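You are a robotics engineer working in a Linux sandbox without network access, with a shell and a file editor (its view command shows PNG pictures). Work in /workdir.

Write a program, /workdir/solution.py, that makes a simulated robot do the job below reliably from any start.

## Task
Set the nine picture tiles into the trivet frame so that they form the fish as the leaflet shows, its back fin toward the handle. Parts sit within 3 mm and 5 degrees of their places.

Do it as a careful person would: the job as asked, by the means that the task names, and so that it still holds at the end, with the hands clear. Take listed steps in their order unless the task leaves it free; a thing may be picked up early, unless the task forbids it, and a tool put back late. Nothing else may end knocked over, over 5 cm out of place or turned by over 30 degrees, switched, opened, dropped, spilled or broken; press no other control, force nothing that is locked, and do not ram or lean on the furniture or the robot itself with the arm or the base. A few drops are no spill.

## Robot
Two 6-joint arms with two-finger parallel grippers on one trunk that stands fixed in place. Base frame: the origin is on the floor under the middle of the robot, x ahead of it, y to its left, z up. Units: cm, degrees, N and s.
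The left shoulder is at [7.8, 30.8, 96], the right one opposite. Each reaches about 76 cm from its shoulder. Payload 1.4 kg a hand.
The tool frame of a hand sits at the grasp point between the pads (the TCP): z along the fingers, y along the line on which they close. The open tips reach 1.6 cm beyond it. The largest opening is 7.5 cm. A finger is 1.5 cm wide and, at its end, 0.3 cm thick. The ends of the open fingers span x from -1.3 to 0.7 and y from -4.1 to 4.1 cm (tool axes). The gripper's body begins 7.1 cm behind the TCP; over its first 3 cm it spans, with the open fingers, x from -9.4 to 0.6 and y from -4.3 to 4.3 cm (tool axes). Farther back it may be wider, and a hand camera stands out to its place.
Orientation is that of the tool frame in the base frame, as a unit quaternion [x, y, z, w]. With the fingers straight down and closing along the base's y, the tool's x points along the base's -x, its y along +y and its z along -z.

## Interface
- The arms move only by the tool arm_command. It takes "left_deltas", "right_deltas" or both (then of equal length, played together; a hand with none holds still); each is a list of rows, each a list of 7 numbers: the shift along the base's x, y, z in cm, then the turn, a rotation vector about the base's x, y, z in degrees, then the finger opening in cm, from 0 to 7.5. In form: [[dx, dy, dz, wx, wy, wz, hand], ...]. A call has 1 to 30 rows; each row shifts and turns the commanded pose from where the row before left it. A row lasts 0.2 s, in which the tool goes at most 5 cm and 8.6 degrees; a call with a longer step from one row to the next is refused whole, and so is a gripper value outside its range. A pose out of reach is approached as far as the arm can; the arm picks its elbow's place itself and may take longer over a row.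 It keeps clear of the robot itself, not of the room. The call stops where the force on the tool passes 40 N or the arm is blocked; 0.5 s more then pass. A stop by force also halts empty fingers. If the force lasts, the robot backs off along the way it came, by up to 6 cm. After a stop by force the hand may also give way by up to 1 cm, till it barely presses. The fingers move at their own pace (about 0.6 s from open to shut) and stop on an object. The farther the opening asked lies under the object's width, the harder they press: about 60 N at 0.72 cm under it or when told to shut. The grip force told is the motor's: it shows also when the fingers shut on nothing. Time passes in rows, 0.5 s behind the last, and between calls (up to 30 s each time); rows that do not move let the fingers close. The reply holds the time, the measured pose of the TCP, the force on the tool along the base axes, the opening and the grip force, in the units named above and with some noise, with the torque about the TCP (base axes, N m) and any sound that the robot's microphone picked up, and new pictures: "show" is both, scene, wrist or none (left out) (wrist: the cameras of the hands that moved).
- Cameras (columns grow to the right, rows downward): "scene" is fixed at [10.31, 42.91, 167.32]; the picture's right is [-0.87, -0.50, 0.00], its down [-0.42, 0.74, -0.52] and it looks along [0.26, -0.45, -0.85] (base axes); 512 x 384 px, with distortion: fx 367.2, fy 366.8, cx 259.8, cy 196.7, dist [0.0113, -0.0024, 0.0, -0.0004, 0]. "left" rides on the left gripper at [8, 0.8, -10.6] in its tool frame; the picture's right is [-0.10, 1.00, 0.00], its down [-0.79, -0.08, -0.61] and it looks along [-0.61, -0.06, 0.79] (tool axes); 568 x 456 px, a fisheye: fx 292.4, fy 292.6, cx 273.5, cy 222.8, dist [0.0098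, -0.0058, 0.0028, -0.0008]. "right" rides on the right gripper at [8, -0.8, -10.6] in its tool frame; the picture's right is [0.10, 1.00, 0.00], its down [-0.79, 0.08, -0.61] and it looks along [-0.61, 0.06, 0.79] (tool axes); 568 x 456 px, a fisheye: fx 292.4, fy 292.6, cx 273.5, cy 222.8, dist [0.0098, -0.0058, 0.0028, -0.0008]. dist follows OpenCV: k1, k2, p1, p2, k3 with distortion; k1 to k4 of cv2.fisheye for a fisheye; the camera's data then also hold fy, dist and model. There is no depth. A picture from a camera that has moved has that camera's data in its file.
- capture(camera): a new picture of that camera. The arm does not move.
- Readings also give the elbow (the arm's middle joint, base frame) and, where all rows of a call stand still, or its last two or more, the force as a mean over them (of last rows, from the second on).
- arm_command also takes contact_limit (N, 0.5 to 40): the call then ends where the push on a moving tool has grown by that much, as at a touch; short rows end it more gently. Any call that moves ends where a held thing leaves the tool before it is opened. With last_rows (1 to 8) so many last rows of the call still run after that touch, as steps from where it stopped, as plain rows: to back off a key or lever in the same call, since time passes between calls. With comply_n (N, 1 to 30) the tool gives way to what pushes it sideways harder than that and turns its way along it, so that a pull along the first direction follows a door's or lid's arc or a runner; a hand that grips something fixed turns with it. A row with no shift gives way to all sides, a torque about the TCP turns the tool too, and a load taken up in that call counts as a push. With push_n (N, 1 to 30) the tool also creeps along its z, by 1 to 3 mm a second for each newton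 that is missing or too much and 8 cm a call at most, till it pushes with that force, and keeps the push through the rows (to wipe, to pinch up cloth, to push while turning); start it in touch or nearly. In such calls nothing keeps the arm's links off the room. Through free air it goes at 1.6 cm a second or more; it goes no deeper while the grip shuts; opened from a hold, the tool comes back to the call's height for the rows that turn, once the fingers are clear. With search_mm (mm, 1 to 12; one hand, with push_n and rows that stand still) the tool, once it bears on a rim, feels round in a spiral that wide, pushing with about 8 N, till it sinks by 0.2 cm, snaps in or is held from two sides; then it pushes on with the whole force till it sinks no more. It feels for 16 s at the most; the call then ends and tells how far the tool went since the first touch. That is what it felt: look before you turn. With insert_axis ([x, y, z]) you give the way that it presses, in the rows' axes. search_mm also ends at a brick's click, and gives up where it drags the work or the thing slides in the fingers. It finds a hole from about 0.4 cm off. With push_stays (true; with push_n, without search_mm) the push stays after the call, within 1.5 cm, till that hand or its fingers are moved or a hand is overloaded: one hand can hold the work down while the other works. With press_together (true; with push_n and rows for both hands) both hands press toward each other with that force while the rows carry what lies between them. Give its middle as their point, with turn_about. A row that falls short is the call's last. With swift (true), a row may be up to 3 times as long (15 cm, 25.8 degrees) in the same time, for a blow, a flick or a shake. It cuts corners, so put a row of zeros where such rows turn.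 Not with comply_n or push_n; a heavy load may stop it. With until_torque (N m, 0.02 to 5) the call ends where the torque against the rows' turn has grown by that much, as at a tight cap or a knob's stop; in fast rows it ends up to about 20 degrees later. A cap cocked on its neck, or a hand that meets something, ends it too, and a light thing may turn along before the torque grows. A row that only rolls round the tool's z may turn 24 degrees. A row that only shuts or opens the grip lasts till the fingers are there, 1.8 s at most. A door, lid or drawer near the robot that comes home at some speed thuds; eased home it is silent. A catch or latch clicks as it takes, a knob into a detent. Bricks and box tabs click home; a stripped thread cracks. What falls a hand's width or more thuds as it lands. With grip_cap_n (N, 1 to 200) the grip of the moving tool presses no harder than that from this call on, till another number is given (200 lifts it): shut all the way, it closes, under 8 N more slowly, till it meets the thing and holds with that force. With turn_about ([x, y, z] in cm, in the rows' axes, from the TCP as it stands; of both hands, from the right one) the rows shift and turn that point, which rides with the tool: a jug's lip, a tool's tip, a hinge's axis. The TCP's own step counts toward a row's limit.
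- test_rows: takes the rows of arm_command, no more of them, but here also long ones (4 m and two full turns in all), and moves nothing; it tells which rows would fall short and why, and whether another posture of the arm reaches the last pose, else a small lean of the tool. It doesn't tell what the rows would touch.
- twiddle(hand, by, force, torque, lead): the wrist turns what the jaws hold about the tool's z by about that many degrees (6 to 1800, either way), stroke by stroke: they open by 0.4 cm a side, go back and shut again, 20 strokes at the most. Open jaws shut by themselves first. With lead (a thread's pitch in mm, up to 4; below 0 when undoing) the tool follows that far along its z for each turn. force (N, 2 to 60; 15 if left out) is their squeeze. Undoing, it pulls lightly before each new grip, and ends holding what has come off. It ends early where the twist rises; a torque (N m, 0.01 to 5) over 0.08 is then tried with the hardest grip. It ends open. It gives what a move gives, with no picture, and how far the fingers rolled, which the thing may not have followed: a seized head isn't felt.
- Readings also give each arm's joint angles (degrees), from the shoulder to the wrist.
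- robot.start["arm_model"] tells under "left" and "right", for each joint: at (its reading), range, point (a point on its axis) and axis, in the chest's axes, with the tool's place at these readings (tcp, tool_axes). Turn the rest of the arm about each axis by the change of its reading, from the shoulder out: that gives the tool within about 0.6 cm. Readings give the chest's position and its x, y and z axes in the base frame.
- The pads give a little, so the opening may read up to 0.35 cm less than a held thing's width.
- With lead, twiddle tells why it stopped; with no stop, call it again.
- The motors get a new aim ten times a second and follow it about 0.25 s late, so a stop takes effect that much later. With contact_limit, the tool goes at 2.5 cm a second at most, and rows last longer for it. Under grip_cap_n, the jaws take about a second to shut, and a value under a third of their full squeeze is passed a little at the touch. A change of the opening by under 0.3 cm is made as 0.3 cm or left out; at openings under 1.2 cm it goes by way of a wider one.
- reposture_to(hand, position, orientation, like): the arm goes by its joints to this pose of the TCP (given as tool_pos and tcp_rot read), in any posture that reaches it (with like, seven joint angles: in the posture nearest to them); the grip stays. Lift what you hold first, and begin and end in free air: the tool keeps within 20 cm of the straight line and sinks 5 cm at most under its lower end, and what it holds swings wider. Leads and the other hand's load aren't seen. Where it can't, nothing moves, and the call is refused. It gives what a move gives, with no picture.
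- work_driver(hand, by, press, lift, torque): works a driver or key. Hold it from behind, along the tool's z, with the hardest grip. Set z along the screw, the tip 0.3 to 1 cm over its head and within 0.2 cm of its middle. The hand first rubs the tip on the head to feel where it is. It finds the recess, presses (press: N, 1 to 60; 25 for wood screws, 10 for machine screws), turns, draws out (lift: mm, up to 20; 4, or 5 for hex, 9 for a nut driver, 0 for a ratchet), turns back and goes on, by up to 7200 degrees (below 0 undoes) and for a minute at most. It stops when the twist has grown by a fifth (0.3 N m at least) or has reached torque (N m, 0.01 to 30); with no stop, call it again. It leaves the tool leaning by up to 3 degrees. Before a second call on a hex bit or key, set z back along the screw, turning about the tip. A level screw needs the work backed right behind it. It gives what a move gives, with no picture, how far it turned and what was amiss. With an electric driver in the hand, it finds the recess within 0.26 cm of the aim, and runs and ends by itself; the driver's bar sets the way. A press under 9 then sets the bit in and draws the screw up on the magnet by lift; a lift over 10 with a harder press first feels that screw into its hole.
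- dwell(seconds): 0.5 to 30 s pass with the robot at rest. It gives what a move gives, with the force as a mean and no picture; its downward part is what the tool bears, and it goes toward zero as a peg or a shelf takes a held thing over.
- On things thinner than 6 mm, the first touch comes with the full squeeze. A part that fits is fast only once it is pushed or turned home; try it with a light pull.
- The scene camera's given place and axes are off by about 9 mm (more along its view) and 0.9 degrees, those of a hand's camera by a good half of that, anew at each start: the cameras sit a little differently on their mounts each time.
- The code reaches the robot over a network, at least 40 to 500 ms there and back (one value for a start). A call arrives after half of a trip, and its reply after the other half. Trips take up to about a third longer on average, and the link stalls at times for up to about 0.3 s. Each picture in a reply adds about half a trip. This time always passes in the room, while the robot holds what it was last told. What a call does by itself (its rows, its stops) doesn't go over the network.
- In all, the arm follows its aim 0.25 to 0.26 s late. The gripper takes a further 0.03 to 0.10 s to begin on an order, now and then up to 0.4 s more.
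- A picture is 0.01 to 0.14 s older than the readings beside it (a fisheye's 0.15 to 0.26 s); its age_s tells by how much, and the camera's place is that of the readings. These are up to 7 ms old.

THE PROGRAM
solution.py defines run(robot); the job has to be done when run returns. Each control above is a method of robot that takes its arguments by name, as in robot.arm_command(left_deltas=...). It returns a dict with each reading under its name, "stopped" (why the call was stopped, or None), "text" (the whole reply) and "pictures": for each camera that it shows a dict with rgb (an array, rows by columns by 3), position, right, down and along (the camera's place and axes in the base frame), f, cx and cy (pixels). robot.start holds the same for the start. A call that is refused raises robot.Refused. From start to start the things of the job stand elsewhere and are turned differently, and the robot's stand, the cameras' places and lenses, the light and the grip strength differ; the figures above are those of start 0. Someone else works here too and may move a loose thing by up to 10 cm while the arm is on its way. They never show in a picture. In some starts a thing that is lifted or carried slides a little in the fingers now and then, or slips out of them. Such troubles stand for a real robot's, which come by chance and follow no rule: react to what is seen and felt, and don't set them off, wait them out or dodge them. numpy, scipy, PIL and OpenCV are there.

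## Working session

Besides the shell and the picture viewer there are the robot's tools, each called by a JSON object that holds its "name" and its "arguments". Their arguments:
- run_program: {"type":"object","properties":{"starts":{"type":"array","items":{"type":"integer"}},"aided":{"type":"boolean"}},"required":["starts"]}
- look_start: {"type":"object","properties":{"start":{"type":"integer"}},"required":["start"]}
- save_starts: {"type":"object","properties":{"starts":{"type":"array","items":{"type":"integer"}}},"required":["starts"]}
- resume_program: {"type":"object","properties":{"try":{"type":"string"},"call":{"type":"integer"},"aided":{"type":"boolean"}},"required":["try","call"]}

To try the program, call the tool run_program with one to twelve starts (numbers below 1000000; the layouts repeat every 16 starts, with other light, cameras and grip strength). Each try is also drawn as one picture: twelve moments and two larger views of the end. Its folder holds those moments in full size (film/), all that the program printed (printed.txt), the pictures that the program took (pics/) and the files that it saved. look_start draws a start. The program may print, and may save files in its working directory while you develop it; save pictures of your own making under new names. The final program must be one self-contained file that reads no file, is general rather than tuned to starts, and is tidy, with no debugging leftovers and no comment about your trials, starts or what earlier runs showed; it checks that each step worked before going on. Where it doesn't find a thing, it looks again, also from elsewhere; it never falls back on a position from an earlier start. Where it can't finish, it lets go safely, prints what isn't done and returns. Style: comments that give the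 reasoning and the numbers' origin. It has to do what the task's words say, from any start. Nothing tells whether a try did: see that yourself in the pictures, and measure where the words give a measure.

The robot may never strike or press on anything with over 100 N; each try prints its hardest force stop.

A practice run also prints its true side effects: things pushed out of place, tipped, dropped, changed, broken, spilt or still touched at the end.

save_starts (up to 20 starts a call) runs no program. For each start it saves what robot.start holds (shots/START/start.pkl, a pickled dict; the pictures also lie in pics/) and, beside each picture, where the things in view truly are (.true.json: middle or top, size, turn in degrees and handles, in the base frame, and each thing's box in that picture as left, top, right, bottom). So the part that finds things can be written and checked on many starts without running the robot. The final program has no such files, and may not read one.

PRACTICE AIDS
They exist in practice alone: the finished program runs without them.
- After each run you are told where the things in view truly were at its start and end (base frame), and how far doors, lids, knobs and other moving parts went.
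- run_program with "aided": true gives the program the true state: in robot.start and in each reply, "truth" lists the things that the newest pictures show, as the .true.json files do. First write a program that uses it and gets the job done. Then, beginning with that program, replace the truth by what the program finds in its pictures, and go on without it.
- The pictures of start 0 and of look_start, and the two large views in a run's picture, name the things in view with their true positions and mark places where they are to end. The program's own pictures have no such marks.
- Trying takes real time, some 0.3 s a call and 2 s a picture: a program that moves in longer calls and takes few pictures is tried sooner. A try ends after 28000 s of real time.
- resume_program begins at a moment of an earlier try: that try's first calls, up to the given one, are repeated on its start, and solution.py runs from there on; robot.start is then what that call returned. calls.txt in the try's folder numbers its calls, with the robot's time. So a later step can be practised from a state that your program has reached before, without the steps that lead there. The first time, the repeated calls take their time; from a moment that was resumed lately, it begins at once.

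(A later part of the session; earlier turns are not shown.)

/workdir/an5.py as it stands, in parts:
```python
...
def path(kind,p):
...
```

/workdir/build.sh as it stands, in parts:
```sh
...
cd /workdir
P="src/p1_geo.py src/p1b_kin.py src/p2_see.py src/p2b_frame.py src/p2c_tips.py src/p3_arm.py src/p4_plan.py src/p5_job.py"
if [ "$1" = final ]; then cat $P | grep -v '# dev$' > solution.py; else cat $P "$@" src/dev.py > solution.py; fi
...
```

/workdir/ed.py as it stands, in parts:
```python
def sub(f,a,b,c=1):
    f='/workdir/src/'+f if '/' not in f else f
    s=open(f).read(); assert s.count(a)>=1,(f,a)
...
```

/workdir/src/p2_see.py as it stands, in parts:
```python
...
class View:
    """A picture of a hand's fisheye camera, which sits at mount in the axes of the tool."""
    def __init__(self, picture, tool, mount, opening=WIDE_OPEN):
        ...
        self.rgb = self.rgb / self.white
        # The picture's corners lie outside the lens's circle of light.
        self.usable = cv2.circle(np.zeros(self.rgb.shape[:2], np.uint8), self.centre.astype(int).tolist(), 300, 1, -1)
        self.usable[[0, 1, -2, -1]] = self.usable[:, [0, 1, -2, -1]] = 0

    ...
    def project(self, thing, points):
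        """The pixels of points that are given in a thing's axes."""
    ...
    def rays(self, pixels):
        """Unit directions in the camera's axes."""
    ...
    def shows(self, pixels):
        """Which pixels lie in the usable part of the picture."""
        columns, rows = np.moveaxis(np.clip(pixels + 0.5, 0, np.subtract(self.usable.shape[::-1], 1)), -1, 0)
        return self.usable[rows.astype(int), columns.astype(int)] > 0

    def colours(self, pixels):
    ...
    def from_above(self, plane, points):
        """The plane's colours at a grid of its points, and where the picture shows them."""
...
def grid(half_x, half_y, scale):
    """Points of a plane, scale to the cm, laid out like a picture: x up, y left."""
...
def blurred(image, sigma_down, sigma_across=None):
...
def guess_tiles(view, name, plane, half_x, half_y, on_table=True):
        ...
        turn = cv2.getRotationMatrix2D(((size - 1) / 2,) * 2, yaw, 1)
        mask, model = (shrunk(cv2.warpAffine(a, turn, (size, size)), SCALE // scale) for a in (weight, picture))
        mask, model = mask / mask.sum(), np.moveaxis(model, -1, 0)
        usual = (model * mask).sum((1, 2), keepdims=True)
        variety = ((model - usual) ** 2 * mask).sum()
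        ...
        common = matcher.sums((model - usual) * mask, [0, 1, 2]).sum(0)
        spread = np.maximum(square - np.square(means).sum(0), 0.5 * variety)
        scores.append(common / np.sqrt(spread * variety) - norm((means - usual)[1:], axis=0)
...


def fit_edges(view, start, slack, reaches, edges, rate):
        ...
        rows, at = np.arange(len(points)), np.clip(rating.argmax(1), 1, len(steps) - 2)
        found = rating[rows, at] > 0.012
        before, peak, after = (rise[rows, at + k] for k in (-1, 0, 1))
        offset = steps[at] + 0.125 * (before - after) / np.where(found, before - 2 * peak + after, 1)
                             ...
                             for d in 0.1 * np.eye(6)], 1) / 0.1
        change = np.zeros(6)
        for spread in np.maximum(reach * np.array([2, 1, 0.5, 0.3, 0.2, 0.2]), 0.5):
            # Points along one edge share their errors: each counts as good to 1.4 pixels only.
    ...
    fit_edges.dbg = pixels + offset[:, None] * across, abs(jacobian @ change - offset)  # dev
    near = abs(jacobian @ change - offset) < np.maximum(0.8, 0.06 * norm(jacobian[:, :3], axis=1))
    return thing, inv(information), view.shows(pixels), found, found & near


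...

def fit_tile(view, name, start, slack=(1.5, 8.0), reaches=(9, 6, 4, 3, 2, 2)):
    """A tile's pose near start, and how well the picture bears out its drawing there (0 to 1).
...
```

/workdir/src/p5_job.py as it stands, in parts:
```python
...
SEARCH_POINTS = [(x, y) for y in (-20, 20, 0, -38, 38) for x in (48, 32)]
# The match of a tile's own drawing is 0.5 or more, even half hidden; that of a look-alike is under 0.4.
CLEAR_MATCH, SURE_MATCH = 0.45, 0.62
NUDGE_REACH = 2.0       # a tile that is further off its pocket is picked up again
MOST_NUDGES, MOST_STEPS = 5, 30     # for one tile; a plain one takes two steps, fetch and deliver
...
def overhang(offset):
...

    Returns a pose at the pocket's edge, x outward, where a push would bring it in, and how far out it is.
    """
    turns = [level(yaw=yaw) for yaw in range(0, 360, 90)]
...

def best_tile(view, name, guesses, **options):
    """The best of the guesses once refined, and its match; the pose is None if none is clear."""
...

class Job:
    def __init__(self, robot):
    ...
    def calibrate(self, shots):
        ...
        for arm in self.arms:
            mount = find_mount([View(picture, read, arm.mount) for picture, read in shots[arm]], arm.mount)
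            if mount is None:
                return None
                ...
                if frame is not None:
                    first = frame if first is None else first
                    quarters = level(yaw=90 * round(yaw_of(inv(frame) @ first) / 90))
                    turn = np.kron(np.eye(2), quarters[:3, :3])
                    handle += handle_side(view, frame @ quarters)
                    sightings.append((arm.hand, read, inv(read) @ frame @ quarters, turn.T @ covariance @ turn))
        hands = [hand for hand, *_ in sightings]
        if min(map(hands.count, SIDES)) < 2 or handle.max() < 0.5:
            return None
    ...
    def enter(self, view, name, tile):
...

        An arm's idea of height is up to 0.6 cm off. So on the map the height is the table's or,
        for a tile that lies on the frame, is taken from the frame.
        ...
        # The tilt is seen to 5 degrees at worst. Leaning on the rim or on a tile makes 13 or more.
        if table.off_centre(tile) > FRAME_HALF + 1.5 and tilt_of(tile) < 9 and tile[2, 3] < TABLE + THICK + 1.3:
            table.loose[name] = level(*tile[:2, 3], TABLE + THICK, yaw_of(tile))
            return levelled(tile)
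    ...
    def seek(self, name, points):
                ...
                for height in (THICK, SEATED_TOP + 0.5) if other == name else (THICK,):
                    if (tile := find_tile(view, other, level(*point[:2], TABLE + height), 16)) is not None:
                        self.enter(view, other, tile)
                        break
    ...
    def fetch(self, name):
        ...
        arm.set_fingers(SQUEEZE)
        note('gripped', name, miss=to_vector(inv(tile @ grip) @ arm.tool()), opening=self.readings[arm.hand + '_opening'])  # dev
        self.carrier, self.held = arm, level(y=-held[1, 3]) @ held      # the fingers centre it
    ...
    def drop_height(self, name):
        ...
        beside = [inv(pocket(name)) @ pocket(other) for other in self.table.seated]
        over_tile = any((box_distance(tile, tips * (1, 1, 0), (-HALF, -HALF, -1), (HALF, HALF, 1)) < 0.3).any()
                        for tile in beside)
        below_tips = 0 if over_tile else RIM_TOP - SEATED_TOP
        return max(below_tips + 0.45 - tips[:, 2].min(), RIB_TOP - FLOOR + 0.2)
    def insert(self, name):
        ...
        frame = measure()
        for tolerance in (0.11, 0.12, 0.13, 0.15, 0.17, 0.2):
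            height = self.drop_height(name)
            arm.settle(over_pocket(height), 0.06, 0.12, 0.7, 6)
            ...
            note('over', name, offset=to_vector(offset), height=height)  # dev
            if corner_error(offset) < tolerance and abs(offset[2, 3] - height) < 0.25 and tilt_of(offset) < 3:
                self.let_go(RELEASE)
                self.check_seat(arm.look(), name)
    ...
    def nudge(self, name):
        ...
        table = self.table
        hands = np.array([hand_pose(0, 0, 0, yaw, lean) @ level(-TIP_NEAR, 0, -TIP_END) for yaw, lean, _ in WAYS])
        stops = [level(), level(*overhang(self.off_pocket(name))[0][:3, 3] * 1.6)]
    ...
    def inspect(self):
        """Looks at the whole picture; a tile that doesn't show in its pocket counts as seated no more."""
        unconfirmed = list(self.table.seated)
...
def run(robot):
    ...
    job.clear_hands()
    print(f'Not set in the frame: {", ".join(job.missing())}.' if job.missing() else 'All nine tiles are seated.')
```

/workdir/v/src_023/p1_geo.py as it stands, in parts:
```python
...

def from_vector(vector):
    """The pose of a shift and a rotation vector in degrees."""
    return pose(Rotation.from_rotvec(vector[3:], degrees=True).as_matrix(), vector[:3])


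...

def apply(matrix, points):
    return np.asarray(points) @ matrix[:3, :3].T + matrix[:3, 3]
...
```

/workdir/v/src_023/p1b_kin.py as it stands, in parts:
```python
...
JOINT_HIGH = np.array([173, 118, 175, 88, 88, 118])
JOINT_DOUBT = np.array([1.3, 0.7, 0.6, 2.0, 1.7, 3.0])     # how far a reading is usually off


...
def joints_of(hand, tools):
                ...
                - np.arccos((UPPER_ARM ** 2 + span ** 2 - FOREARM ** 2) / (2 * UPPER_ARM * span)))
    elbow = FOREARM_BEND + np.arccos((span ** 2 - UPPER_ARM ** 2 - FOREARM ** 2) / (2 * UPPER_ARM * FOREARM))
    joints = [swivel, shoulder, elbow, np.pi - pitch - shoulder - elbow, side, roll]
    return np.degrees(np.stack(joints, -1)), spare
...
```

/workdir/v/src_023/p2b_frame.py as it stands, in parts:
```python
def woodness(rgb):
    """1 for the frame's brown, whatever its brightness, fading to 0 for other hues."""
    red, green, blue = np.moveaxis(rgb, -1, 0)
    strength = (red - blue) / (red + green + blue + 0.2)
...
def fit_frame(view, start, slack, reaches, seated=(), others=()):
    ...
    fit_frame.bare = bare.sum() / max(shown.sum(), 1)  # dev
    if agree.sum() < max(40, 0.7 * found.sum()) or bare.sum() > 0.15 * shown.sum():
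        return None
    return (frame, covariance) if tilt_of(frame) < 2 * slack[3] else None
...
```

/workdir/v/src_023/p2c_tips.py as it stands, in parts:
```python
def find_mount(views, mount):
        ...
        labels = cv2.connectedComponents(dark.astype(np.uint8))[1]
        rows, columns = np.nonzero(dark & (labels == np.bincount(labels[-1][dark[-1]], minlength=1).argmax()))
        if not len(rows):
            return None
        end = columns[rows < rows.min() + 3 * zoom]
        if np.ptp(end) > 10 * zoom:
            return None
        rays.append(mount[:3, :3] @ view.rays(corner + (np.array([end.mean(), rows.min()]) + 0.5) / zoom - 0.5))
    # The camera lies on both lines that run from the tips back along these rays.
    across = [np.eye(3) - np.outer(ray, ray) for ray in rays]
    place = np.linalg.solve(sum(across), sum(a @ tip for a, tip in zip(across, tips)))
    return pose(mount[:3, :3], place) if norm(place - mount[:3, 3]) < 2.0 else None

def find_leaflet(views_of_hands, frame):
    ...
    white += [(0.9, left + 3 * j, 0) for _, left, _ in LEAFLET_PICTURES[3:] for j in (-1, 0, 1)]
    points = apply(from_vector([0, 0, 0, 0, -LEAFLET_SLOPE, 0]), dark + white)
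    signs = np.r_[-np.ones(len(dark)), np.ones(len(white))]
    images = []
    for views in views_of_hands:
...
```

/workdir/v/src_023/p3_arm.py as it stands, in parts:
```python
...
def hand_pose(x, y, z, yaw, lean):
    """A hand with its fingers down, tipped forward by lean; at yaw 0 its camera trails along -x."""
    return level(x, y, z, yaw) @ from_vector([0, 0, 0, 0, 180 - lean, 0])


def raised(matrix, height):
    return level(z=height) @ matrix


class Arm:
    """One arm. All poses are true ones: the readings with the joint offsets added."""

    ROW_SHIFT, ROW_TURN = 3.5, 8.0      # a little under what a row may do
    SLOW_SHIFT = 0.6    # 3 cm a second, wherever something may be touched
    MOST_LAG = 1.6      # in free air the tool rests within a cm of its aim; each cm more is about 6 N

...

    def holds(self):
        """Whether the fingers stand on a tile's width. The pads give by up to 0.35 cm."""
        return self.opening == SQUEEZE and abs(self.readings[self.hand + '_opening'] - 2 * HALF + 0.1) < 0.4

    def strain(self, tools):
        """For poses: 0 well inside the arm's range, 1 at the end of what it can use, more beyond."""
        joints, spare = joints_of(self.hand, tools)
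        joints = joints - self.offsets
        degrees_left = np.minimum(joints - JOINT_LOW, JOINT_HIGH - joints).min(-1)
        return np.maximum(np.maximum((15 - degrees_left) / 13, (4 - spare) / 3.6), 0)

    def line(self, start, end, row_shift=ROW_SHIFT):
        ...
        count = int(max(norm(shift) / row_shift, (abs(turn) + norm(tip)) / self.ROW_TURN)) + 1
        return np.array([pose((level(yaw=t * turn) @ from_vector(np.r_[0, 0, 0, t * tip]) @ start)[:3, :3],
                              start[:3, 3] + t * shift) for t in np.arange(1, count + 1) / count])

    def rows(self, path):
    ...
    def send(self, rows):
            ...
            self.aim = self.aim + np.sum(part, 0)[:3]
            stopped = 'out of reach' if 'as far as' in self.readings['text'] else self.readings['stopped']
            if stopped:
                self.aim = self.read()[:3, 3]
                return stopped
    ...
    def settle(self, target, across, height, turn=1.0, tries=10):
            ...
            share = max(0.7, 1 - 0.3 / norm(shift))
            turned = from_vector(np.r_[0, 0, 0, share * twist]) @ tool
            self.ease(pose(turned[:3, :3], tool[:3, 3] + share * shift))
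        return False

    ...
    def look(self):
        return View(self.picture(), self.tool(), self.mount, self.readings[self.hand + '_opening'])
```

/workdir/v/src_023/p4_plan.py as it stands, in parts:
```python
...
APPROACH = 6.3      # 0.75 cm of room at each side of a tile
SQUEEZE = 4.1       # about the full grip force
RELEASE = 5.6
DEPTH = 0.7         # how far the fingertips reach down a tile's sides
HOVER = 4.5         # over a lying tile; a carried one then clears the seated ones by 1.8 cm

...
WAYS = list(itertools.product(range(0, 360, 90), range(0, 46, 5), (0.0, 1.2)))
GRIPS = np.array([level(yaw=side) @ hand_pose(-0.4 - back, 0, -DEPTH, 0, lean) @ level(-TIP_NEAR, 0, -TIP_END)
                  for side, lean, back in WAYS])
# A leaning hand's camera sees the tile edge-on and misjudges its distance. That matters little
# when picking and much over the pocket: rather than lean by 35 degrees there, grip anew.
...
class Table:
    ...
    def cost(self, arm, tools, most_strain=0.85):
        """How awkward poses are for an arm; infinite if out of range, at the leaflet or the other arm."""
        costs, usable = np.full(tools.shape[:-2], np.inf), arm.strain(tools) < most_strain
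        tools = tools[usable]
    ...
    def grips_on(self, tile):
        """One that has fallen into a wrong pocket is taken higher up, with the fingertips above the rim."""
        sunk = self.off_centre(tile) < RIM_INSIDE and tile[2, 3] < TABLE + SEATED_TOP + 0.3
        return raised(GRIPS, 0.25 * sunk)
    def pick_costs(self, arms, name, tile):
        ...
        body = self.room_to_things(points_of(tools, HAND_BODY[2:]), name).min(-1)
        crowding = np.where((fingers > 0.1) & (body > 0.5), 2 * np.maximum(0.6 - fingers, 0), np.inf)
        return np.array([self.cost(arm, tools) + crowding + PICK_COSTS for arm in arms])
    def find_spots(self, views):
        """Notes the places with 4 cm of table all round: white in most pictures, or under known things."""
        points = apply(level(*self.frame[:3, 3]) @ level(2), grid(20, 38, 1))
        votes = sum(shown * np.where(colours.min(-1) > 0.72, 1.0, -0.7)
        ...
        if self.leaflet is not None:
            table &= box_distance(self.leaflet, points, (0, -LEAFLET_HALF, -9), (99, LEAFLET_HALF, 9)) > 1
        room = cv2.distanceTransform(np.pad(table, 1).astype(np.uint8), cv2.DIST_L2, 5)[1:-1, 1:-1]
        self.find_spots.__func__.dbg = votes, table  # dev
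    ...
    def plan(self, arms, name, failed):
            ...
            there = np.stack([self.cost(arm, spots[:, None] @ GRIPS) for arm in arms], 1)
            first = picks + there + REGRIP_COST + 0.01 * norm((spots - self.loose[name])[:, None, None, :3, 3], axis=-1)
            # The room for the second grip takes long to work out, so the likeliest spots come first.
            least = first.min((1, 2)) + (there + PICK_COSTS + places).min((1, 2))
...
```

```bash
cd /workdir && python - <<'E'
from ed import sub
# ---- kinematics
sub('p1b_kin.py','''    elbow = FOREARM_BEND + np.arccos((span ** 2 - UPPER_ARM ** 2 - FOREARM ** 2) / (2 * UPPER_ARM * FOREARM))
''','''    elbow = (FOREARM_BEND
             + np.arccos((span ** 2 - UPPER_ARM ** 2 - FOREARM ** 2) / (2 * UPPER_ARM * FOREARM)))
''')
sub('p1b_kin.py','''JOINT_DOUBT = np.array([1.3, 0.7, 0.6, 2.0, 1.7, 3.0])     # how far a reading is usually off
''','''# How far a joint's reading is usually off; together that is the 2 to 6 degrees told for the hand.
JOINT_DOUBT = np.array([1.3, 0.7, 0.6, 2.0, 1.7, 3.0])
''')
# ---- view
sub('p2_see.py','''        # The picture's corners lie outside the lens's circle of light.
        self.usable = cv2.circle(np.zeros(self.rgb.shape[:2], np.uint8), self.centre.astype(int).tolist(), 300, 1, -1)
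''','''        # The lens lights a circle of 300 pixels round the middle; the picture's corners are black.
        self.usable = np.zeros(self.rgb.shape[:2], np.uint8)
        cv2.circle(self.usable, self.centre.astype(int).tolist(), 300, 1, cv2.FILLED)
''')
sub('p2_see.py','''        columns, rows = np.moveaxis(np.clip(pixels + 0.5, 0, np.subtract(self.usable.shape[::-1], 1)), -1, 0)
        return self.usable[rows.astype(int), columns.astype(int)] > 0
''','''        height, width = self.usable.shape
        nearest = np.clip(pixels + 0.5, 0, (width - 1, height - 1)).astype(int)
        return self.usable[nearest[..., 1], nearest[..., 0]] > 0
''')
sub('p2_see.py','''        mask, model = (shrunk(cv2.warpAffine(a, turn, (size, size)), SCALE // scale) for a in (weight, picture))
''','''        mask, model = (shrunk(cv2.warpAffine(a, turn, (size, size)), SCALE // scale)
                       for a in (weight, picture))
''')
sub('p2_see.py','''        spread = np.maximum(square''','''        # The score is the patterns' correlation, less the difference of the mean colours.
        spread = np.maximum(square''')
sub('p2_see.py','''        found = rating[rows, at] > 0.012
''','''        found = rating[rows, at] > 0.012        # above the picture's grain
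        # A parabola through the steepest three samples gives the edge to a fraction of a pixel.
''')
sub('p2_see.py','''        change = np.zeros(6)
        for spread in''','''        # Least squares that heed far-off points less and less: those belong to something else.
        change = np.zeros(6)
        for spread in''')
sub('p2_see.py','''    near = abs(jacobian @ change - offset) <''','''    # A point meets the fit within 0.8 pixels or 0.06 cm.
    near = abs(jacobian @ change - offset) <''')
s=open('src/p2_see.py').read()
a=s.index('def fit_tile(')
s=s[:a]+'''def likeness(view, name, tile):
    """The correlation of a tile's drawing with the picture at that pose, shading aside."""
    steps = view.project(tile, np.eye(3)[:2]) - view.project(tile, np.zeros(3))
    pixel = 1 / norm(steps, axis=1).clip(1)     # in cm, along the tile's x and y
    colours, in_view = view.from_above(tile, TILE_GRID)
    inner = in_view & (abs(TILE_GRID[..., :2]) < HALF - np.minimum(0.05 + 1.5 * pixel, 0.5)).all(-1)
    # The drawing is made as coarse as the picture, and both are divided by their local means.
    drawn = blurred(LAYERS[name], *np.hypot(0.04, 0.7 * pixel) * SCALE)
    drawn = drawn @ [np.mean(COLOURS[name]), DARK_INK, WHITE_INK]
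    detail = [(a / (blurred(a * inner, 0.6 * SCALE) + 1e-9) * blurred(1.0 * inner, 0.6 * SCALE))[inner]
              for a in (drawn, blurred(colours.mean(-1), 0.04 * SCALE))]
    near_ink = blurred(LAYERS[name][..., 1:].sum(-1), 0.25 * SCALE)[inner] > 0.05
    (first, common), (_, second) = np.cov(detail, aweights=0.15 + near_ink)
    return common / np.sqrt(first * second + 1e-12)


def fit_tile(view, name, start, slack=(1.5, 8.0), reaches=(9, 6, 4, 3, 2, 2)):
    """A tile's pose near start, and its match: how well the picture bears it out there (0 to 1).

    slack: how far (cm, degrees) its height and its tilt may be from those of start.
    """
    plain = TILE_GRID[::4, ::4][blurred(LAYERS[name][..., 0], 0.2 * SCALE)[::4, ::4] > 0.9]

    def rate(tile, points, profiles):
        # The hand's shadow may take two thirds of the light from one end of the tile, so its
        # colour is scaled by the brightness of the plain parts near each point.
        colours = view.from_above(tile, plain[None])[0][0]
        usual = np.median(colours, axis=0)
        hue = colours / (colours.sum(1, keepdims=True) + 0.01) - usual / (usual.sum() + 0.01)
        nearness = np.exp(-2 * cdist(points, plain, 'sqeuclidean'))
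        nearness /= 1 + (norm(hue, axis=1) / 0.04) ** 4     # a finger in front is not the tile
        light = (nearness @ colours.sum(1) / nearness.sum(1) / (usual.sum() + 0.01))[:, None]
        strange = (norm(contrasts(profiles - light[..., None] * usual) * (0.5, 1, 1), axis=-1)
                   / (0.1 + 0.12 * np.ptp(usual)))
        # The right edge has the tile's colour 2.5 pixels inside it, and another one just outside.
        inner, outer = np.roll(strange, 10, axis=1), np.roll(strange, -5, axis=1)
        return norm(steepness(profiles), axis=-1) / 1.5, (outer > inner) / (1 + inner ** 4)

    tile, _, shown, _, agree = fit_edges(view, start, (3, 3, slack[0], slack[1], slack[1], 30),
                                         reaches, lambda _: BORDERS[name], rate)
    if shown.mean() < 0.7 or agree.sum() < 30:
        return tile, 0.0
    return tile, likeness(view, name, tile) * agree.sum() / shown.sum()


# The match of a tile's own drawing is 0.5 or more, even half hidden; a look-alike's is under 0.4.
CLEAR_MATCH, SURE_MATCH = 0.45, 0.62


'''
t=open('src/p5_job.py').read()
a=t.index('def best_tile('); b=t.index('class Job:')
s+=t[a:b]; t=t[:a]+t[b:]
t=t.replace('''# The match of a tile's own drawing is 0.5 or more, even half hidden; that of a look-alike is under 0.4.
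CLEAR_MATCH, SURE_MATCH = 0.45, 0.62
''','')
open('src/p2_see.py','w').write(s); open('src/p5_job.py','w').write(t)
sub('p2b_frame.py','''    """1 for the frame's brown, whatever its brightness, fading to 0 for other hues."""
''','''    """1 for the frame's brown, whatever its brightness, fading to 0 for grey and for other hues.

    In that brown, green lies 0.58 of the way from red down to blue.
    """
''')
sub('p2b_frame.py','''    if agree.sum() < max(40, 0.7 * found.sum()) or bare.sum() > 0.15 * shown.sum():
''','''    # 40 points are 12 cm of edge.
    if agree.sum() < max(40, 0.7 * found.sum()) or bare.sum() > 0.15 * shown.sum():
''')
sub('p2c_tips.py','''        rows, columns = np.nonzero(dark & (labels == np.bincount(labels[-1][dark[-1]], minlength=1).argmax()))
        if not len(rows):
            return None
        end = columns[rows < rows.min() + 3 * zoom]
        if np.ptp(end) > 10 * zoom:
            return None
        rays.append(mount[:3, :3] @ view.rays(corner + (np.array([end.mean(), rows.min()]) + 0.5) / zoom - 0.5))
''','''        finger = np.bincount(labels[-1][dark[-1]], minlength=1).argmax()
        rows, columns = np.nonzero(dark & (labels == finger))
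        if not len(rows):
            return None
        end = columns[rows < rows.min() + 3 * zoom]
        if np.ptp(end) > 10 * zoom:     # a tip is 6 pixels wide: this has merged with something
            return None
        tip = corner + (np.array([end.mean(), rows.min()]) + 0.5) / zoom - 0.5
        rays.append(mount[:3, :3] @ view.rays(tip))
''')
sub('p2c_tips.py','''    return pose(mount[:3, :3], place) if norm(place''','''    # The given place is off by about 0.5 cm; four times that is a false find.
    return pose(mount[:3, :3], place) if norm(place''')
s=open('src/p2c_tips.py').read()
a=s.index('    images = []')
s=s[:a]+'''    images = []     # -1 for dark, 1 for white, 0 for the hand, which is dark in all its pictures
    for views in views_of_hands:
        hand = np.max([view.rgb.max(-1) for view in views], 0) < 0.5
        free = 1 - cv2.dilate(hand.astype(np.uint8), np.ones((9, 9)))
        for view in views:
            shade = np.clip((blurred(view.rgb.min(-1), 1.5) - 0.52) / 0.2, -1, 1)
            images.append((view, (shade * free).astype(np.float32)))

    def score(spots):
        return sum(cv2.remap(image, view.project(np.eye(4), spots).astype(np.float32), None,
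                             cv2.INTER_LINEAR) @ signs for view, image in images) / len(signs)

    # First coarsely all over the table behind the frame, then finely round the best place.
    best = level(frame[0, 3] + 25, frame[1, 3], TABLE)
    for half, scale, turns in ((27, 0.75, range(-30, 31, 6)), (2, 2.5, range(-5, 6))):
        places = grid(half, half, scale).reshape(-1, 3) + best[:3, 3]
        scores = np.array([score(places[:, None] + apply(level(yaw=yaw_of(best) + turn), points))
                           for turn in turns])
        turn, place = np.nonzero(scores >= scores.max() - 0.02)
        best = level(*places[place].mean(0), yaw_of(best) + np.take(turns, turn).mean())
    find_leaflet.dbg = scores.max()  # dev
    # A picture that shows all of the leaflet scores up to 1.
    return best if scores.max() > 1.0 else None


'''
open('src/p2c_tips.py','w').write(s)
# ---- arm
sub('p3_arm.py','''        return self.opening == SQUEEZE and abs(self.readings[self.hand + '_opening'] - 2 * HALF + 0.1) < 0.4
''','''        return self.opening == SQUEEZE and abs(self.gap() + 0.1 - 2 * HALF) < 0.4
''')
sub('p3_arm.py','''    def holds(self):''','''    def gap(self):
        return self.readings[self.hand + '_opening']

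    def holds(self):''')
sub('p3_arm.py',"self.mount, self.readings[self.hand + '_opening'])","self.mount, self.gap())")
sub('p3_arm.py','''        """For poses: 0 well inside the arm's range, 1 at the end of what it can use, more beyond."""
''','''        """For poses: 0 well inside the arm's range, 1 at the end of what it can use, more beyond.

        It starts 15 degrees from a joint's limit or 4 cm from full stretch, and is 1 at 2 degrees
        or 0.4 cm, which leaves room for the last corrections.
        """
''')
sub('p3_arm.py','''        return np.array([pose((level(yaw=t * turn) @ from_vector(np.r_[0, 0, 0, t * tip]) @ start)[:3, :3],
                              start[:3, 3] + t * shift) for t in np.arange(1, count + 1) / count])
''','''        return np.array([moved(start, t * shift, level(yaw=t * turn) @ turned(t * tip))
                         for t in np.arange(1, count + 1) / count])
''')
sub('p3_arm.py','''            turned = from_vector(np.r_[0, 0, 0, share * twist]) @ tool
            self.ease(pose(turned[:3, :3], tool[:3, 3] + share * shift))
''','''            self.ease(moved(tool, share * shift, turned(share * twist)))
''')
sub('p3_arm.py','''            stopped = 'out of reach' if 'as far as' in self.readings['text'] else self.readings['stopped']
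            if stopped:
''','''            short = 'as far as' in self.readings['text']    # only the text tells of a shortfall
            if stopped := 'out of reach' if short else self.readings['stopped']:
''')
sub('p3_arm.py','''    return level(x, y, z, yaw) @ from_vector([0, 0, 0, 0, 180 - lean, 0])


def raised(matrix, height):
    return level(z=height) @ matrix
''','''    return level(x, y, z, yaw) @ turned((0, 180 - lean, 0))
''')
sub('p1_geo.py','''def from_vector(vector):
    """The pose of a shift and a rotation vector in degrees."""
    return pose(Rotation.from_rotvec(vector[3:], degrees=True).as_matrix(), vector[:3])
''','''def turned(vector):
    """The pose of a rotation vector in degrees."""
    return pose(Rotation.from_rotvec(vector, degrees=True).as_matrix(), 0)


def from_vector(vector):
    """The pose of a shift and a rotation vector."""
    return level(*vector[:3]) @ turned(vector[3:])
''')
sub('p1_geo.py','''def apply(matrix, points):''','''def raised(matrix, height):
    return level(z=height) @ matrix


def moved(matrix, shift, turn):
    """A pose turned about its own origin and shifted, both in the base's axes."""
    return pose((turn @ matrix)[:3, :3], matrix[:3, 3] + shift)


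def apply(matrix, points):''')
sub('p2c_tips.py',"from_vector([0, 0, 0, 0, -LEAFLET_SLOPE, 0])","turned((0, -LEAFLET_SLOPE, 0))")
E
cat src/p4_plan.py | sed -n 1,30p >/dev/null; python - <<'E'
import sys; sys.path.insert(0,'/workdir')
from ed import sub
sub('p4_plan.py','''SQUEEZE = 4.1       # about the full grip force
RELEASE = 5.6
DEPTH = 0.7         # how far the fingertips reach down a tile's sides
''','''SQUEEZE = 4.1       # 0.65 cm under a tile's width: nearly the full grip force
RELEASE = 5.6       # enough for a tile to slide down a rib's roof
DEPTH = 0.7         # how far the fingertips reach down a tile's sides; it then has 1.1 cm to drop
''')
sub('p4_plan.py','''GRIPS = np.array([level(yaw=side) @ hand_pose(-0.4 - back, 0, -DEPTH, 0, lean) @ level(-TIP_NEAR, 0, -TIP_END)
                  for side, lean, back in WAYS])
''','''FROM_TIP = level(-TIP_NEAR, 0, -TIP_END)    # the TCP as seen from the lowest edge of the fingertips
GRIPS = np.array([level(yaw=side) @ hand_pose(-0.4 - back, 0, -DEPTH, 0, lean) @ FROM_TIP
                  for side, lean, back in WAYS])
''')
sub('p4_plan.py','''        """How awkward poses are for an arm; infinite if out of range, at the leaflet or the other arm."""
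''','''        """How awkward poses are for an arm; infinite out of range, at the leaflet or the other arm.

        A plan keeps 0.8 cm off the leaflet and some range to spare. With a higher most_strain,
        it is asked whether what was planned can still be carried out.
        """
''')
sub('p4_plan.py','''        """One that has fallen into a wrong pocket is taken higher up, with the fingertips above the rim."""
''','''        """A tile that has fallen into a wrong pocket is taken higher up, to clear the rim."""
''')
sub('p4_plan.py','''        """Notes the places with 4 cm of table all round: white in most pictures, or under known things."""
''','''        """Notes the places with 4 cm of table all round.

        Table is what is white in most pictures, or lies under the frame or a tile.
        """
''')
sub('p4_plan.py','''            table &= box_distance(self.leaflet, points, (0, -LEAFLET_HALF, -9), (99, LEAFLET_HALF, 9)) > 1
''','''            behind = (0, -LEAFLET_HALF, -9), (99, LEAFLET_HALF, 9)
            table &= box_distance(self.leaflet, points, *behind) > 1
''')
sub('p4_plan.py','''            first = picks + there + REGRIP_COST + 0.01 * norm((spots - self.loose[name])[:, None, None, :3, 3], axis=-1)
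''','''            distances = norm((spots - self.loose[name])[:, :3, 3], axis=1)
            first = picks + there + REGRIP_COST + 0.01 * distances[:, None, None]
''')
sub('p4_plan.py','''        crowding = np.where(''','''        # Fingers with under 0.6 cm of room may graze a neighbour, which is better avoided.
        crowding = np.where(''')
sub('p5_job.py','''    Returns a pose at the pocket's edge, x outward, where a push would bring it in, and how far out it is.
''','''    Returns a pose at the pocket's edge, x outward, where a push would bring the tile in, and
    how far out it is.
''')
sub('p5_job.py','''            mount = find_mount([View(picture, read, arm.mount) for picture, read in shots[arm]], arm.mount)
''','''            mount = find_mount([View(*shot, arm.mount) for shot in shots[arm]], arm.mount)
''')
sub('p5_job.py','''                    first = frame if first is None else first
''','''                    # All sightings are turned like the first; then they vote on the handle's side.
                    first = frame if first is None else first
''')
sub('p5_job.py','''                    sightings.append((arm.hand, read, inv(read) @ frame @ quarters, turn.T @ covariance @ turn))
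''','''                    sightings.append((arm.hand, read, inv(read) @ frame @ quarters,
                                      turn.T @ covariance @ turn))
''')
sub('p5_job.py','''        if table.off_centre(tile) > FRAME_HALF + 1.5 and tilt_of(tile) < 9 and tile[2, 3] < TABLE + THICK + 1.3:
''','''        flat = tilt_of(tile) < 9 and tile[2, 3] < TABLE + THICK + 1.3
        if flat and table.off_centre(tile) > FRAME_HALF + 1.5:
''')
sub('p5_job.py','''An arm's idea of height is up to 0.6 cm off.''','''An arm's idea of height is up to 1 cm off.''')
sub('p5_job.py','''                    if (tile := find_tile(view, other, level(*point[:2], TABLE + height), 16)) is not None:
''','''                    tile = find_tile(view, other, level(*point[:2], TABLE + height), 16)
                    if tile is not None:
''')
sub('p5_job.py','''        over_tile = any((box_distance(tile, tips * (1, 1, 0), (-HALF, -HALF, -1), (HALF, HALF, 1)) < 0.3).any()
                        for tile in beside)
''','''        over_tile = any(abs(apply(inv(tile), tips)[:, :2]).max(1).min() < HALF + 0.3 for tile in beside)
''')
sub('p5_job.py','''        for tolerance in (0.11, 0.12, 0.13, 0.15, 0.17, 0.2):
''','''        # The ribs' roofs lead in a tile that is up to 0.3 cm off, and measuring and letting go
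        # add about 0.1 cm. The joints stick and slip, so each try is allowed a little more.
        for tolerance in (0.11, 0.12, 0.13, 0.15, 0.17, 0.2):
''')
sub('p5_job.py','''            if corner_error(offset) < tolerance and abs(offset[2, 3] - height) < 0.25 and tilt_of(offset) < 3:
''','''            in_line = corner_error(offset) < tolerance and tilt_of(offset) < 3
            if in_line and abs(offset[2, 3] - height) < 0.25:
''')
sub('p5_job.py','''hand_pose(0, 0, 0, yaw, lean) @ level(-TIP_NEAR, 0, -TIP_END) for''','''hand_pose(0, 0, 0, yaw, lean) @ FROM_TIP for''')
sub('p5_job.py','''        """Looks at the whole picture; a tile that doesn't show in its pocket counts as seated no more."""''','''        """Looks at the whole fish; a tile that doesn't show in its pocket is seated no more."""''')
sub('p5_job.py','''    print(f'Not set in the frame: {", ".join(job.missing())}.' if job.missing() else 'All nine tiles are seated.')
''','''    if job.missing():
        print(f'Not set in the frame: {", ".join(job.missing())}.')
    else:
        print('All nine tiles are seated.')
''')
sub('p5_job.py',"opening=self.readings[arm.hand + '_opening'])  # dev","opening=arm.gap())  # dev")
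E
./build.sh final; awk 'length>105' solution.py | cut -c1-150; cat solution.py | sed -n '/^# -* the job/,$p'
```

```text
1599 solution.py
# -------------------------------------------------------------------------------- the job
# Poses (x, y, z, yaw, lean) of the left hand, mirrored for the right. From a round of lookouts
# the two cameras see the table in front of the robot from three angles each.
ROUNDS_OF_LOOKOUTS = [[(27, 27, 98, 0, 0), (39, 26, 98, 0, 25), (38, 14, 97, -22, 32)],
                      [(33, 14, 100, -30, 10), (40, 30, 101, -35, 25), (30, 20, 96, 10, 25)]]
PARKED = (21, 47, 97, 20, 0)
SEARCH_POINTS = [(x, y) for y in (-20, 20, 0, -38, 38) for x in (48, 32)]
NUDGE_REACH = 2.0       # a tile that is further off its pocket is picked up again
MOST_NUDGES, MOST_STEPS = 5, 30     # for one tile; a plain one takes two steps, fetch and deliver
CARRYING = TABLE + THICK + HOVER    # the height of a carried tile's top


def mirrored(hand, x, y, z, yaw, lean):
    return hand_pose(x, y * SIDES[hand], z, yaw * SIDES[hand], lean)


def difference(first, second):
    """How far two poses are apart, in cm; five degrees count as one."""
    change = to_vector(inv(first) @ second)
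    return max(norm(change[:3]), norm(change[3:]) / 5)


def corner_error(offset):
    """How far a tile's worst corner is from its place along the pocket's sides."""
    return abs(offset[:2, 3]).max() + HALF * np.radians(abs(yaw_of(offset)))


def sits(offset, eye):
    """Whether a tile is down in its pocket; offset and the camera's place are in the pocket's axes.

    One that has caught on a rib tilts by 6 degrees, or lies 0.5 cm too high and as far to the side.
    From 16 cm, the tilt is seen to 2 degrees and the depth to 0.3 cm, and worse from further off.
    So the place is judged by where the corners show in the plane that the tile should lie in.
    """
    places = np.array([(x, y, 0) for x in (-HALF, HALF) for y in (-HALF, HALF)])
    corners = apply(offset, places)
    in_plane = eye + (corners - eye) * eye[2] / (eye[2] - corners[:, 2:])
    return (tilt_of(offset) < 0.22 * norm(eye) and offset[2, 3] < 0.024 * norm(eye)
            and abs(in_plane - places).max() < 0.33)


def overhang(offset):
    """The side on which a tile's underside sticks out of its pocket most.

    Returns a pose at the pocket's edge, x outward, where a push would bring the tile in, and
    how far out it is.
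    """
    turns = [level(yaw=yaw) for yaw in range(0, 360, 90)]
    corners = [(HALF, HALF, -THICK), (HALF, -HALF, -THICK)]
    out = np.array([apply(inv(turn) @ offset @ turn, corners)[:, 0] - HALF for turn in turns])
    side = out.max(1).argmax()
    left, right = out[side]
    # A push toward the corner that is further out also turns the tile straight.
    return turns[side] @ level(HALF, 0.7 * HALF * (left - right) / (abs(left) + abs(right))), out.max()


class Job:
    def __init__(self, robot):
        self.readings = dict(robot.start)
        self.arms = [Arm(hand, robot, self.readings) for hand in SIDES]
        self.table = None
        self.working = None     # the arm that is not parked
        self.carrier = None     # the arm that holds a tile
        self.held = None        # that tile's pose in the tool's axes
        self.spot = None        # where it is to be laid down; None for its pocket
        self.doubt = None       # a point round which things are not as the map has them
        self.grips = []         # the grips (hand, side) that have been tried on the present tile
        self.deliveries = 0     # how often it has been brought to its pocket in the present grip
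        self.nudges = 0         # how often it has been nudged since

    # ---- looking over the table
    def calibrate(self, shots):
        """Sets each arm's camera mount and joint offsets; returns the frame's pose, if it is seen.

        shots holds each arm's pictures, each with the tool's pose as read.
        """
        sightings, first, handle = [], None, np.zeros(4)
        for arm in self.arms:
            mount = find_mount([View(*shot, arm.mount) for shot in shots[arm]], arm.mount)
            if mount is None:
                return None
            arm.mount = mount
            for picture, read in shots[arm]:
                view = View(picture, read, mount).beside_hand()
                fits = (fit_frame(view, guess, *UNCALIBRATED)
                        for guess in guess_frame(view, level(45, 0, TABLE), 25, 35))
                frame, covariance = next(filter(None, fits), (None, None))
                if frame is not None:
                    # All sightings are turned like the first; then they vote on the handle's side.
                    first = frame if first is None else first
                    quarters = level(yaw=90 * round(yaw_of(inv(frame) @ first) / 90))
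                    turn = np.kron(np.eye(2), quarters[:3, :3])
                    handle += handle_side(view, frame @ quarters)
                    sightings.append((arm.hand, read, inv(read) @ frame @ quarters,
                                      turn.T @ covariance @ turn))
        hands = [hand for hand, *_ in sightings]
        if min(map(hands.count, SIDES)) < 2 or handle.max() < 0.5:
            return None
        offsets, frame = fit_joint_offsets(sightings, first)
        for arm in self.arms:
            arm.offsets = offsets[arm.hand]
        return frame @ level(yaw=90 * handle.argmax())

    def look_out(self):
        """Starts the map with the frame and the leaflet; returns the pictures, hands alternating."""
        shots = {arm: [] for arm in self.arms}
        for arm in self.arms:
            arm.move(mirrored(arm.hand, *PARKED))
        for lookouts in ROUNDS_OF_LOOKOUTS:
            for arm in self.arms:
                for place in lookouts:
                    with contextlib.suppress(Trouble):      # a picture from short of it serves as well
                        arm.move(mirrored(arm.hand, *place))
                    shots[arm].append((arm.picture(), arm.read()))
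                arm.move(mirrored(arm.hand, *PARKED))
            if (frame := self.calibrate(shots)) is None:
                continue
            views = [[View(picture, shifted_joints(arm.hand, read, arm.offsets), arm.mount)
                      for picture, read in shots[arm]] for arm in self.arms]
            self.table = Table(frame, find_leaflet(views, frame))
            if self.table.leaflet is not None:
                break
        if self.table is None:
            raise GiveUp('the frame is not in sight')
        return [view for pair in zip(*views) for view in pair]

    def survey(self):
        """Finds the frame, the leaflet, the tiles and room to lay a tile down."""
        views = self.look_out()
        for name in TILES:
            found = []
            for view in views[2:] + views[:2]:      # the middle lookouts show the most
                plane = level(42, view.camera[1, 3], TABLE + THICK)
                found.append(best_tile(view, name, guess_tiles(view, name, plane, 30, 32),
                                       slack=(0.5, 2.0), reaches=(4, 3, 2, 2)))
                if found[-1][1] > SURE_MATCH:
                    break
            tile, _ = max(found, key=lambda fit: fit[1])
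            if tile is not None:
                self.table.loose[name] = level(*tile[:2, 3], TABLE + THICK, yaw_of(tile))
        self.table.find_spots(views)
        # A tile that isn't on the map would be in the way unawares.
        for name in TILES:
            if name not in self.table.loose:
                with contextlib.suppress(Trouble, GiveUp):      # it is sought again in its turn
                    self.seek(name, SEARCH_POINTS)

    def views_round(self, points):
        """Pictures of these points, each from two sides, taken as they are asked for."""
        for point in points:
            for arm, tool in self.table.viewpoints(self.arms, point):
                self.travel(arm, tool)
                yield arm.look(), point

    def sight_frame(self, view, expected, tiles):
        """The frame's pose in a picture, which also goes on the map, or None.

        tiles are those that are not on the map; they may hide parts of it.
        """
        hiding = list(self.table.loose.values()) + tiles
        frame = find_frame(view, expected, self.table.seated, hiding)
        if frame is not None:
            self.table.frame = level(*frame[:2, 3], TABLE, yaw_of(frame))
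        return frame

    def enter(self, view, name, tile):
        """Puts a loose tile on the map; returns its pose in the picture, levelled if it lies level.

        An arm's idea of height is up to 1 cm off. So on the map the height is the table's or,
        for a tile that lies on the frame, is taken from the frame.
        """
        table = self.table
        table.loose.pop(name, None)
        # The tilt is seen to 5 degrees at worst. Leaning on the rim or on a tile makes 13 or more.
        flat = tilt_of(tile) < 9 and tile[2, 3] < TABLE + THICK + 1.3
        if flat and table.off_centre(tile) > FRAME_HALF + 1.5:
            table.loose[name] = level(*tile[:2, 3], TABLE + THICK, yaw_of(tile))
            return levelled(tile)
        frame = self.sight_frame(view, table.frame, [tile])
        mapped = tile if frame is None else table.frame @ inv(frame) @ tile
        if tilt_of(mapped) > 4:
            table.loose[name] = mapped
            return tile
        lowest = TABLE + (SEATED_TOP if table.off_centre(mapped) < RIM_INSIDE else THICK)
        table.loose[name] = level(*mapped[:2, 3], max(mapped[2, 3], lowest), yaw_of(mapped))
        return levelled(tile)

    def seek(self, name, points):
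        """Looks round these points until that tile is found, and the frame too if it should be in sight.

        The other tiles that turn up there are entered as well.
        """
        table = self.table
        table.loose.pop(name, None)
        for view, point in self.views_round(points):
            far_from_frame = norm(table.frame[:2, 3] - point[:2]) > 2 * FRAME_HALF
            frame_known = far_from_frame or self.sight_frame(view, table.frame, []) is not None
            for other in self.missing():
                # One that has slipped may lie on the frame, a little higher.
                for height in (THICK, SEATED_TOP + 0.5) if other == name else (THICK,):
                    tile = find_tile(view, other, level(*point[:2], TABLE + height), 16)
                    if tile is not None:
                        self.enter(view, other, tile)
                        break
            if name in table.loose and frame_known:
                return
        raise GiveUp(f'the {name} tile is not to be found')

    # ---- moving about
    def rise(self, arm):
        """Straight up to carrying height."""
        height = CARRYING - DEPTH - points_of(arm.tool(), FINGERTIPS)[:, 2].min()
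        if height > 0.5:
            arm.move(raised(arm.tool(), height))

    def travel(self, arm, target):
        """Takes a hand across the table, at carrying height or above, with the other one parked."""
        if self.working not in (None, arm):
            self.park()
        self.working = arm
        self.rise(arm)
        arm.follow(self.table.route(arm, arm.tool(), target))

    def park(self):
        if self.working:
            self.travel(self.working, mirrored(self.working.hand, *PARKED))
        self.working = None

    # ---- one tile
    def sight_tile(self, arm, name, expected):
        """A loose tile's pose as this arm sees it from near."""
        view = arm.look()
        tile = find_tile(view, name, expected)
        if tile is None:
            raise Trouble(f'the {name} tile is not where it was')
        return self.enter(view, name, tile)

    def fetch(self, name):
        """Grips and lifts a tile, unless it turns out to have moved."""
        table = self.table
        arm, way, self.spot = table.plan(self.arms, name, self.grips)
        expected, arm.opening = table.loose[name], APPROACH
        grip = table.grips_on(expected)[way]
        self.travel(arm, raised(expected @ grip, HOVER))
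        tile = self.sight_tile(arm, name, expected)
        if difference(expected, tile) > 2:
            return
        # The fingers go down beside the tile only once a look from just above it agrees.
        for height, across, upright in ((DEPTH + 1.0, 0.3, 0.4), (0, 0.2, 0.1)):
            for _ in range(3):
                arm.settle(raised(tile @ grip, height), across, upright, 1.5)
                expected, tile = tile, self.sight_tile(arm, name, tile)
                if difference(expected, tile) > 1:
                    return
                miss = (raised(tile @ grip, height) - arm.tool())[:3, 3]
                if norm(miss[:2]) < across + 0.2 and abs(miss[2]) < upright + 0.08:
                    break
        held = inv(arm.tool()) @ tile
        self.grips.append((arm.hand, WAYS[way][0]))
        self.deliveries = self.nudges = 0
        arm.set_fingers(SQUEEZE)
        self.carrier, self.held = arm, level(y=-held[1, 3]) @ held      # the fingers centre it
        del table.loose[name]
        if arm.holds():
            self.rise(arm)
        if not arm.holds():
            raise Trouble(f'the {name} tile is not in the fingers')

    def sight_load(self, name):
        """Finds the held tile, which may have slid, in a new picture; returns the picture."""
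        arm = self.carrier
        view, tool = arm.look(), arm.tool()
        tile = find_tile(view, name, tool @ self.held, 3) if arm.holds() else None
        if tile is None:
            raise Trouble(f'the {name} tile does not show in the fingers')
        self.held = inv(tool) @ tile
        return view

    def let_go(self, opening):
        arm, self.carrier = self.carrier, None
        arm.set_fingers(opening)
        self.rise(arm)

    def lay_down(self, name, spot):
        """Puts the held tile on the table. The arm is soft: some millimetres too deep are a touch."""
        arm, table = self.carrier, self.table
        try:
            self.travel(arm, raised(spot, HOVER) @ inv(self.held))
            arm.ease(spot @ inv(self.held))
        except Trouble:
            if self.carrier.holds():
                table.spots = table.spots[norm(table.spots - spot[:3, 3], axis=1) > HALF]
            raise
        arm.relax()
        table.loose[name] = spot
        self.let_go(APPROACH)

    def drop_height(self, name):
        """How low the held tile can go over its pocket and stay 0.2 cm above the ribs.

        The fingertips, whose ends are known less well, stay 0.45 cm above the rim or the seated
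        tiles: else they would shove the frame as they open.
        """
        tips = apply(inv(self.held), FINGERTIPS)
        beside = [inv(pocket(name)) @ pocket(other) for other in self.table.seated]
        over_tile = any(abs(apply(inv(tile), tips)[:, :2]).max(1).min() < HALF + 0.3 for tile in beside)
        below_tips = 0 if over_tile else RIM_TOP - SEATED_TOP
        return max(below_tips + 0.45 - tips[:, 2].min(), RIB_TOP - FLOOR + 0.2)

    def insert(self, name):
        """Lines the held tile up just over its pocket and lets it drop in."""
        arm, frame = self.carrier, self.table.frame

        def over_pocket(height):
            return frame @ raised(pocket(name), height) @ inv(self.held)

        def measure():
            view = self.sight_load(name)
            seen = self.sight_frame(view, frame, [arm.tool() @ self.held])
            if seen is None or difference(frame, seen) > 2:
                raise Trouble('the frame is not where it was')
            return seen

        self.travel(arm, over_pocket(CARRYING - TABLE - SEATED_TOP))
        frame = measure()
        if not np.isfinite(self.table.cost(arm, over_pocket(1), 1.0)):
            raise Trouble(f'the {name} tile cannot be brought to its pocket as it is held')
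        # It comes into line while it is still above the seated tiles.
        arm.settle(over_pocket(THICK + 0.6), 0.15, 0.4, 1.2)
        frame = measure()
        # The ribs' roofs lead in a tile that is up to 0.3 cm off, and measuring and letting go
        # add about 0.1 cm. The joints stick and slip, so each try is allowed a little more.
        for tolerance in (0.11, 0.12, 0.13, 0.15, 0.17, 0.2):
            height = self.drop_height(name)
            arm.settle(over_pocket(height), 0.06, 0.12, 0.7, 6)
            frame = measure()
            offset = inv(frame @ pocket(name)) @ arm.tool() @ self.held
            in_line = corner_error(offset) < tolerance and tilt_of(offset) < 3
            if in_line and abs(offset[2, 3] - height) < 0.25:
                self.let_go(RELEASE)
                self.check_seat(arm.look(), name)
                return
        raise Trouble(f'the {name} tile does not come into line with its pocket')

    def deliver(self, name):
        """Takes the held tile where it was planned to go or, if it can't get there, lays it down."""
        arm, table = self.carrier, self.table
        target = table.home(name) if self.spot is None else self.spot
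        self.deliveries += 1
        if (self.deliveries > (3 if self.spot is None else 1)
                or not np.isfinite(table.cost(arm, target @ inv(self.held), 0.95))):
            self.lay_down(name, table.nearest_spot(arm, name, self.held))
        elif self.spot is None:
            self.insert(name)
        else:
            self.lay_down(name, self.spot)
            self.grips.pop()        # this one served

    def check_seat(self, view, name):
        """Enters a tile as seated if the picture shows it down in its pocket, else as loose.

        Returns the pocket's pose as seen.
        """
        table = self.table
        if name in table.seated:
            table.seated.remove(name)
        table.loose.pop(name, None)
        tile = find_tile(view, name, table.home(name), 5)
        if tile is None:
            raise Trouble(f'the {name} tile does not show in the frame')
        frame = self.sight_frame(view, table.frame, [tile])
        if frame is None:
            raise Trouble('the frame is not where it was')
        home = frame @ pocket(name)
        if sits(inv(home) @ tile, apply(inv(home), view.camera[:3, 3])):
            table.seated.append(name)
        else:
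            table.loose[name] = table.home(name) @ inv(home) @ tile
        return home

    def off_pocket(self, name):
        return inv(self.table.home(name)) @ self.table.loose[name]

    def nudge(self, name):
        """Pushes a tile that has caught on a rib or on the rim into its pocket, from the side."""
        table = self.table
        hands = np.array([hand_pose(0, 0, 0, yaw, lean) @ FROM_TIP for yaw, lean, _ in WAYS])
        stops = [level(), level(*overhang(self.off_pocket(name))[0][:3, 3] * 1.6)]
        costs = [sum(table.cost(arm, table.home(name) @ stop @ hands) for stop in stops) + PLACE_COSTS
                 for arm in self.arms]
        arm, way = np.unravel_index(np.argmin(costs), np.shape(costs))
        self.nudges += 1
        if not np.isfinite(costs[arm][way]):
            return
        arm, hand = self.arms[arm], hands[way]
        arm.opening = APPROACH
        self.travel(arm, raised(table.home(name) @ hand, CARRYING - TABLE - SEATED_TOP))
        home = self.check_seat(arm.look(), name)
        if name in table.seated or corner_error(self.off_pocket(name)) > NUDGE_REACH:
            return
        edge, out = overhang(self.off_pocket(name))
        front = apply(inv(level(yaw=yaw_of(edge))) @ hand, SHUT_TIPS)[:, 0].min()

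        def tips_at(distance, height):
            return home @ level(*apply(edge, (distance - front, 0, height))) @ hand

        # The tips go down to just under the level of the seated tiles. If they land on one,
        # they must only rest on it: friction holds back a soft arm that presses.
        arm.opening = 0.0
        arm.move(tips_at(out + 0.8, 2.5))
        arm.settle(tips_at(out + 0.8, 1.0), 0.2, 0.3, 2.0)
        arm.ease(tips_at(out + 0.8, -0.3))
        arm.relax()
        height = (arm.tool() - tips_at(out + 0.8, 0))[2, 3] + 0.05
        # Each try pushes a little further; the pocket stops the tile and the arm gives way.
        for distance in (out + 0.2, -0.15 * self.nudges):
            arm.settle(tips_at(distance, height), 0.1, 0.2, 3.0, 4)
        arm.move(tips_at(0.2, 2.5))
        arm.opening = APPROACH
        arm.move(raised(home @ hand, CARRYING - TABLE - SEATED_TOP))
        self.check_seat(arm.look(), name)

    def take_stock(self):
        """After trouble: notes where to look, and whether the tile is still in the fingers."""
        arm = self.working
        if self.carrier and not self.carrier.holds():
            arm, self.carrier = self.carrier, None
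            arm.set_fingers(RELEASE)
        if arm:
            self.doubt = arm.tool()[:3, 3]

    def set_tile(self, name):
        """Takes the step that the state of things calls for until the tile is seated."""
        table, self.grips, self.nudges = self.table, [], 0
        for _ in range(MOST_STEPS):
            if name in table.seated:
                return
            try:
                if self.carrier:
                    self.deliver(name)
                elif self.doubt is not None or name not in table.loose:
                    points, self.doubt = [] if self.doubt is None else [self.doubt], None
                    self.seek(name, points + [table.frame[:3, 3]] + SEARCH_POINTS)
                elif corner_error(self.off_pocket(name)) < NUDGE_REACH and self.nudges < MOST_NUDGES:
                    self.nudge(name)
                else:
                    self.fetch(name)
            except Trouble as trouble:
                print(f'Setting the {name} tile: {trouble}.')
                self.take_stock()
        if name not in table.seated:
            raise GiveUp(f'it is not seated after {MOST_STEPS} steps')

    def missing(self):
        return [name for name in TILES if self.table is None or name not in self.table.seated]

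    def inspect(self):
        """Looks at the whole fish; a tile that doesn't show in its pocket is seated no more."""
        unconfirmed = list(self.table.seated)
        with contextlib.suppress(Trouble):
            for view, _ in self.views_round([self.table.frame[:3, 3]]):
                for name in unconfirmed:
                    with contextlib.suppress(Trouble):
                        self.check_seat(view, name)
                if not (unconfirmed := [name for name in unconfirmed if name not in self.table.seated]):
                    return

    def put_away(self, name):
        """Lays the tile down if it is still held. With nowhere to go, it is let go where it is."""
        for _ in range(5):
            try:
                if self.carrier:
                    self.lay_down(name, self.table.nearest_spot(self.carrier, name, self.held))
                return
            except Trouble as trouble:
                print(f'Laying the {name} tile down: {trouble}.')
                self.take_stock()
        if self.carrier:
            with contextlib.suppress(Trouble):
                self.carrier.ease(raised(self.carrier.tool(), -HOVER))
            self.let_go(APPROACH)

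    def set_missing(self):
        """Sets the tiles in the leaflet's order. One that fails doesn't hold up the others."""
        for name in self.missing():
            try:
                self.set_tile(name)
            except GiveUp as trouble:
                print(f'Leaving the {name} tile: {trouble}.')
                self.put_away(name)

    def clear_hands(self):
        for _ in range(3):
            try:
                return self.park()
            except Trouble as trouble:
                print(f'Clearing the hands: {trouble}.')


def run(robot):
    job = Job(robot)
    try:
        job.survey()
        job.set_missing()
        job.inspect()
        job.set_missing()
    except (Trouble, GiveUp) as trouble:
        print(f'Giving up: {trouble}.')
    job.clear_hands()
    if job.missing():
        print(f'Not set in the frame: {", ".join(job.missing())}.')
    else:
        print('All nine tiles are seated.')
```

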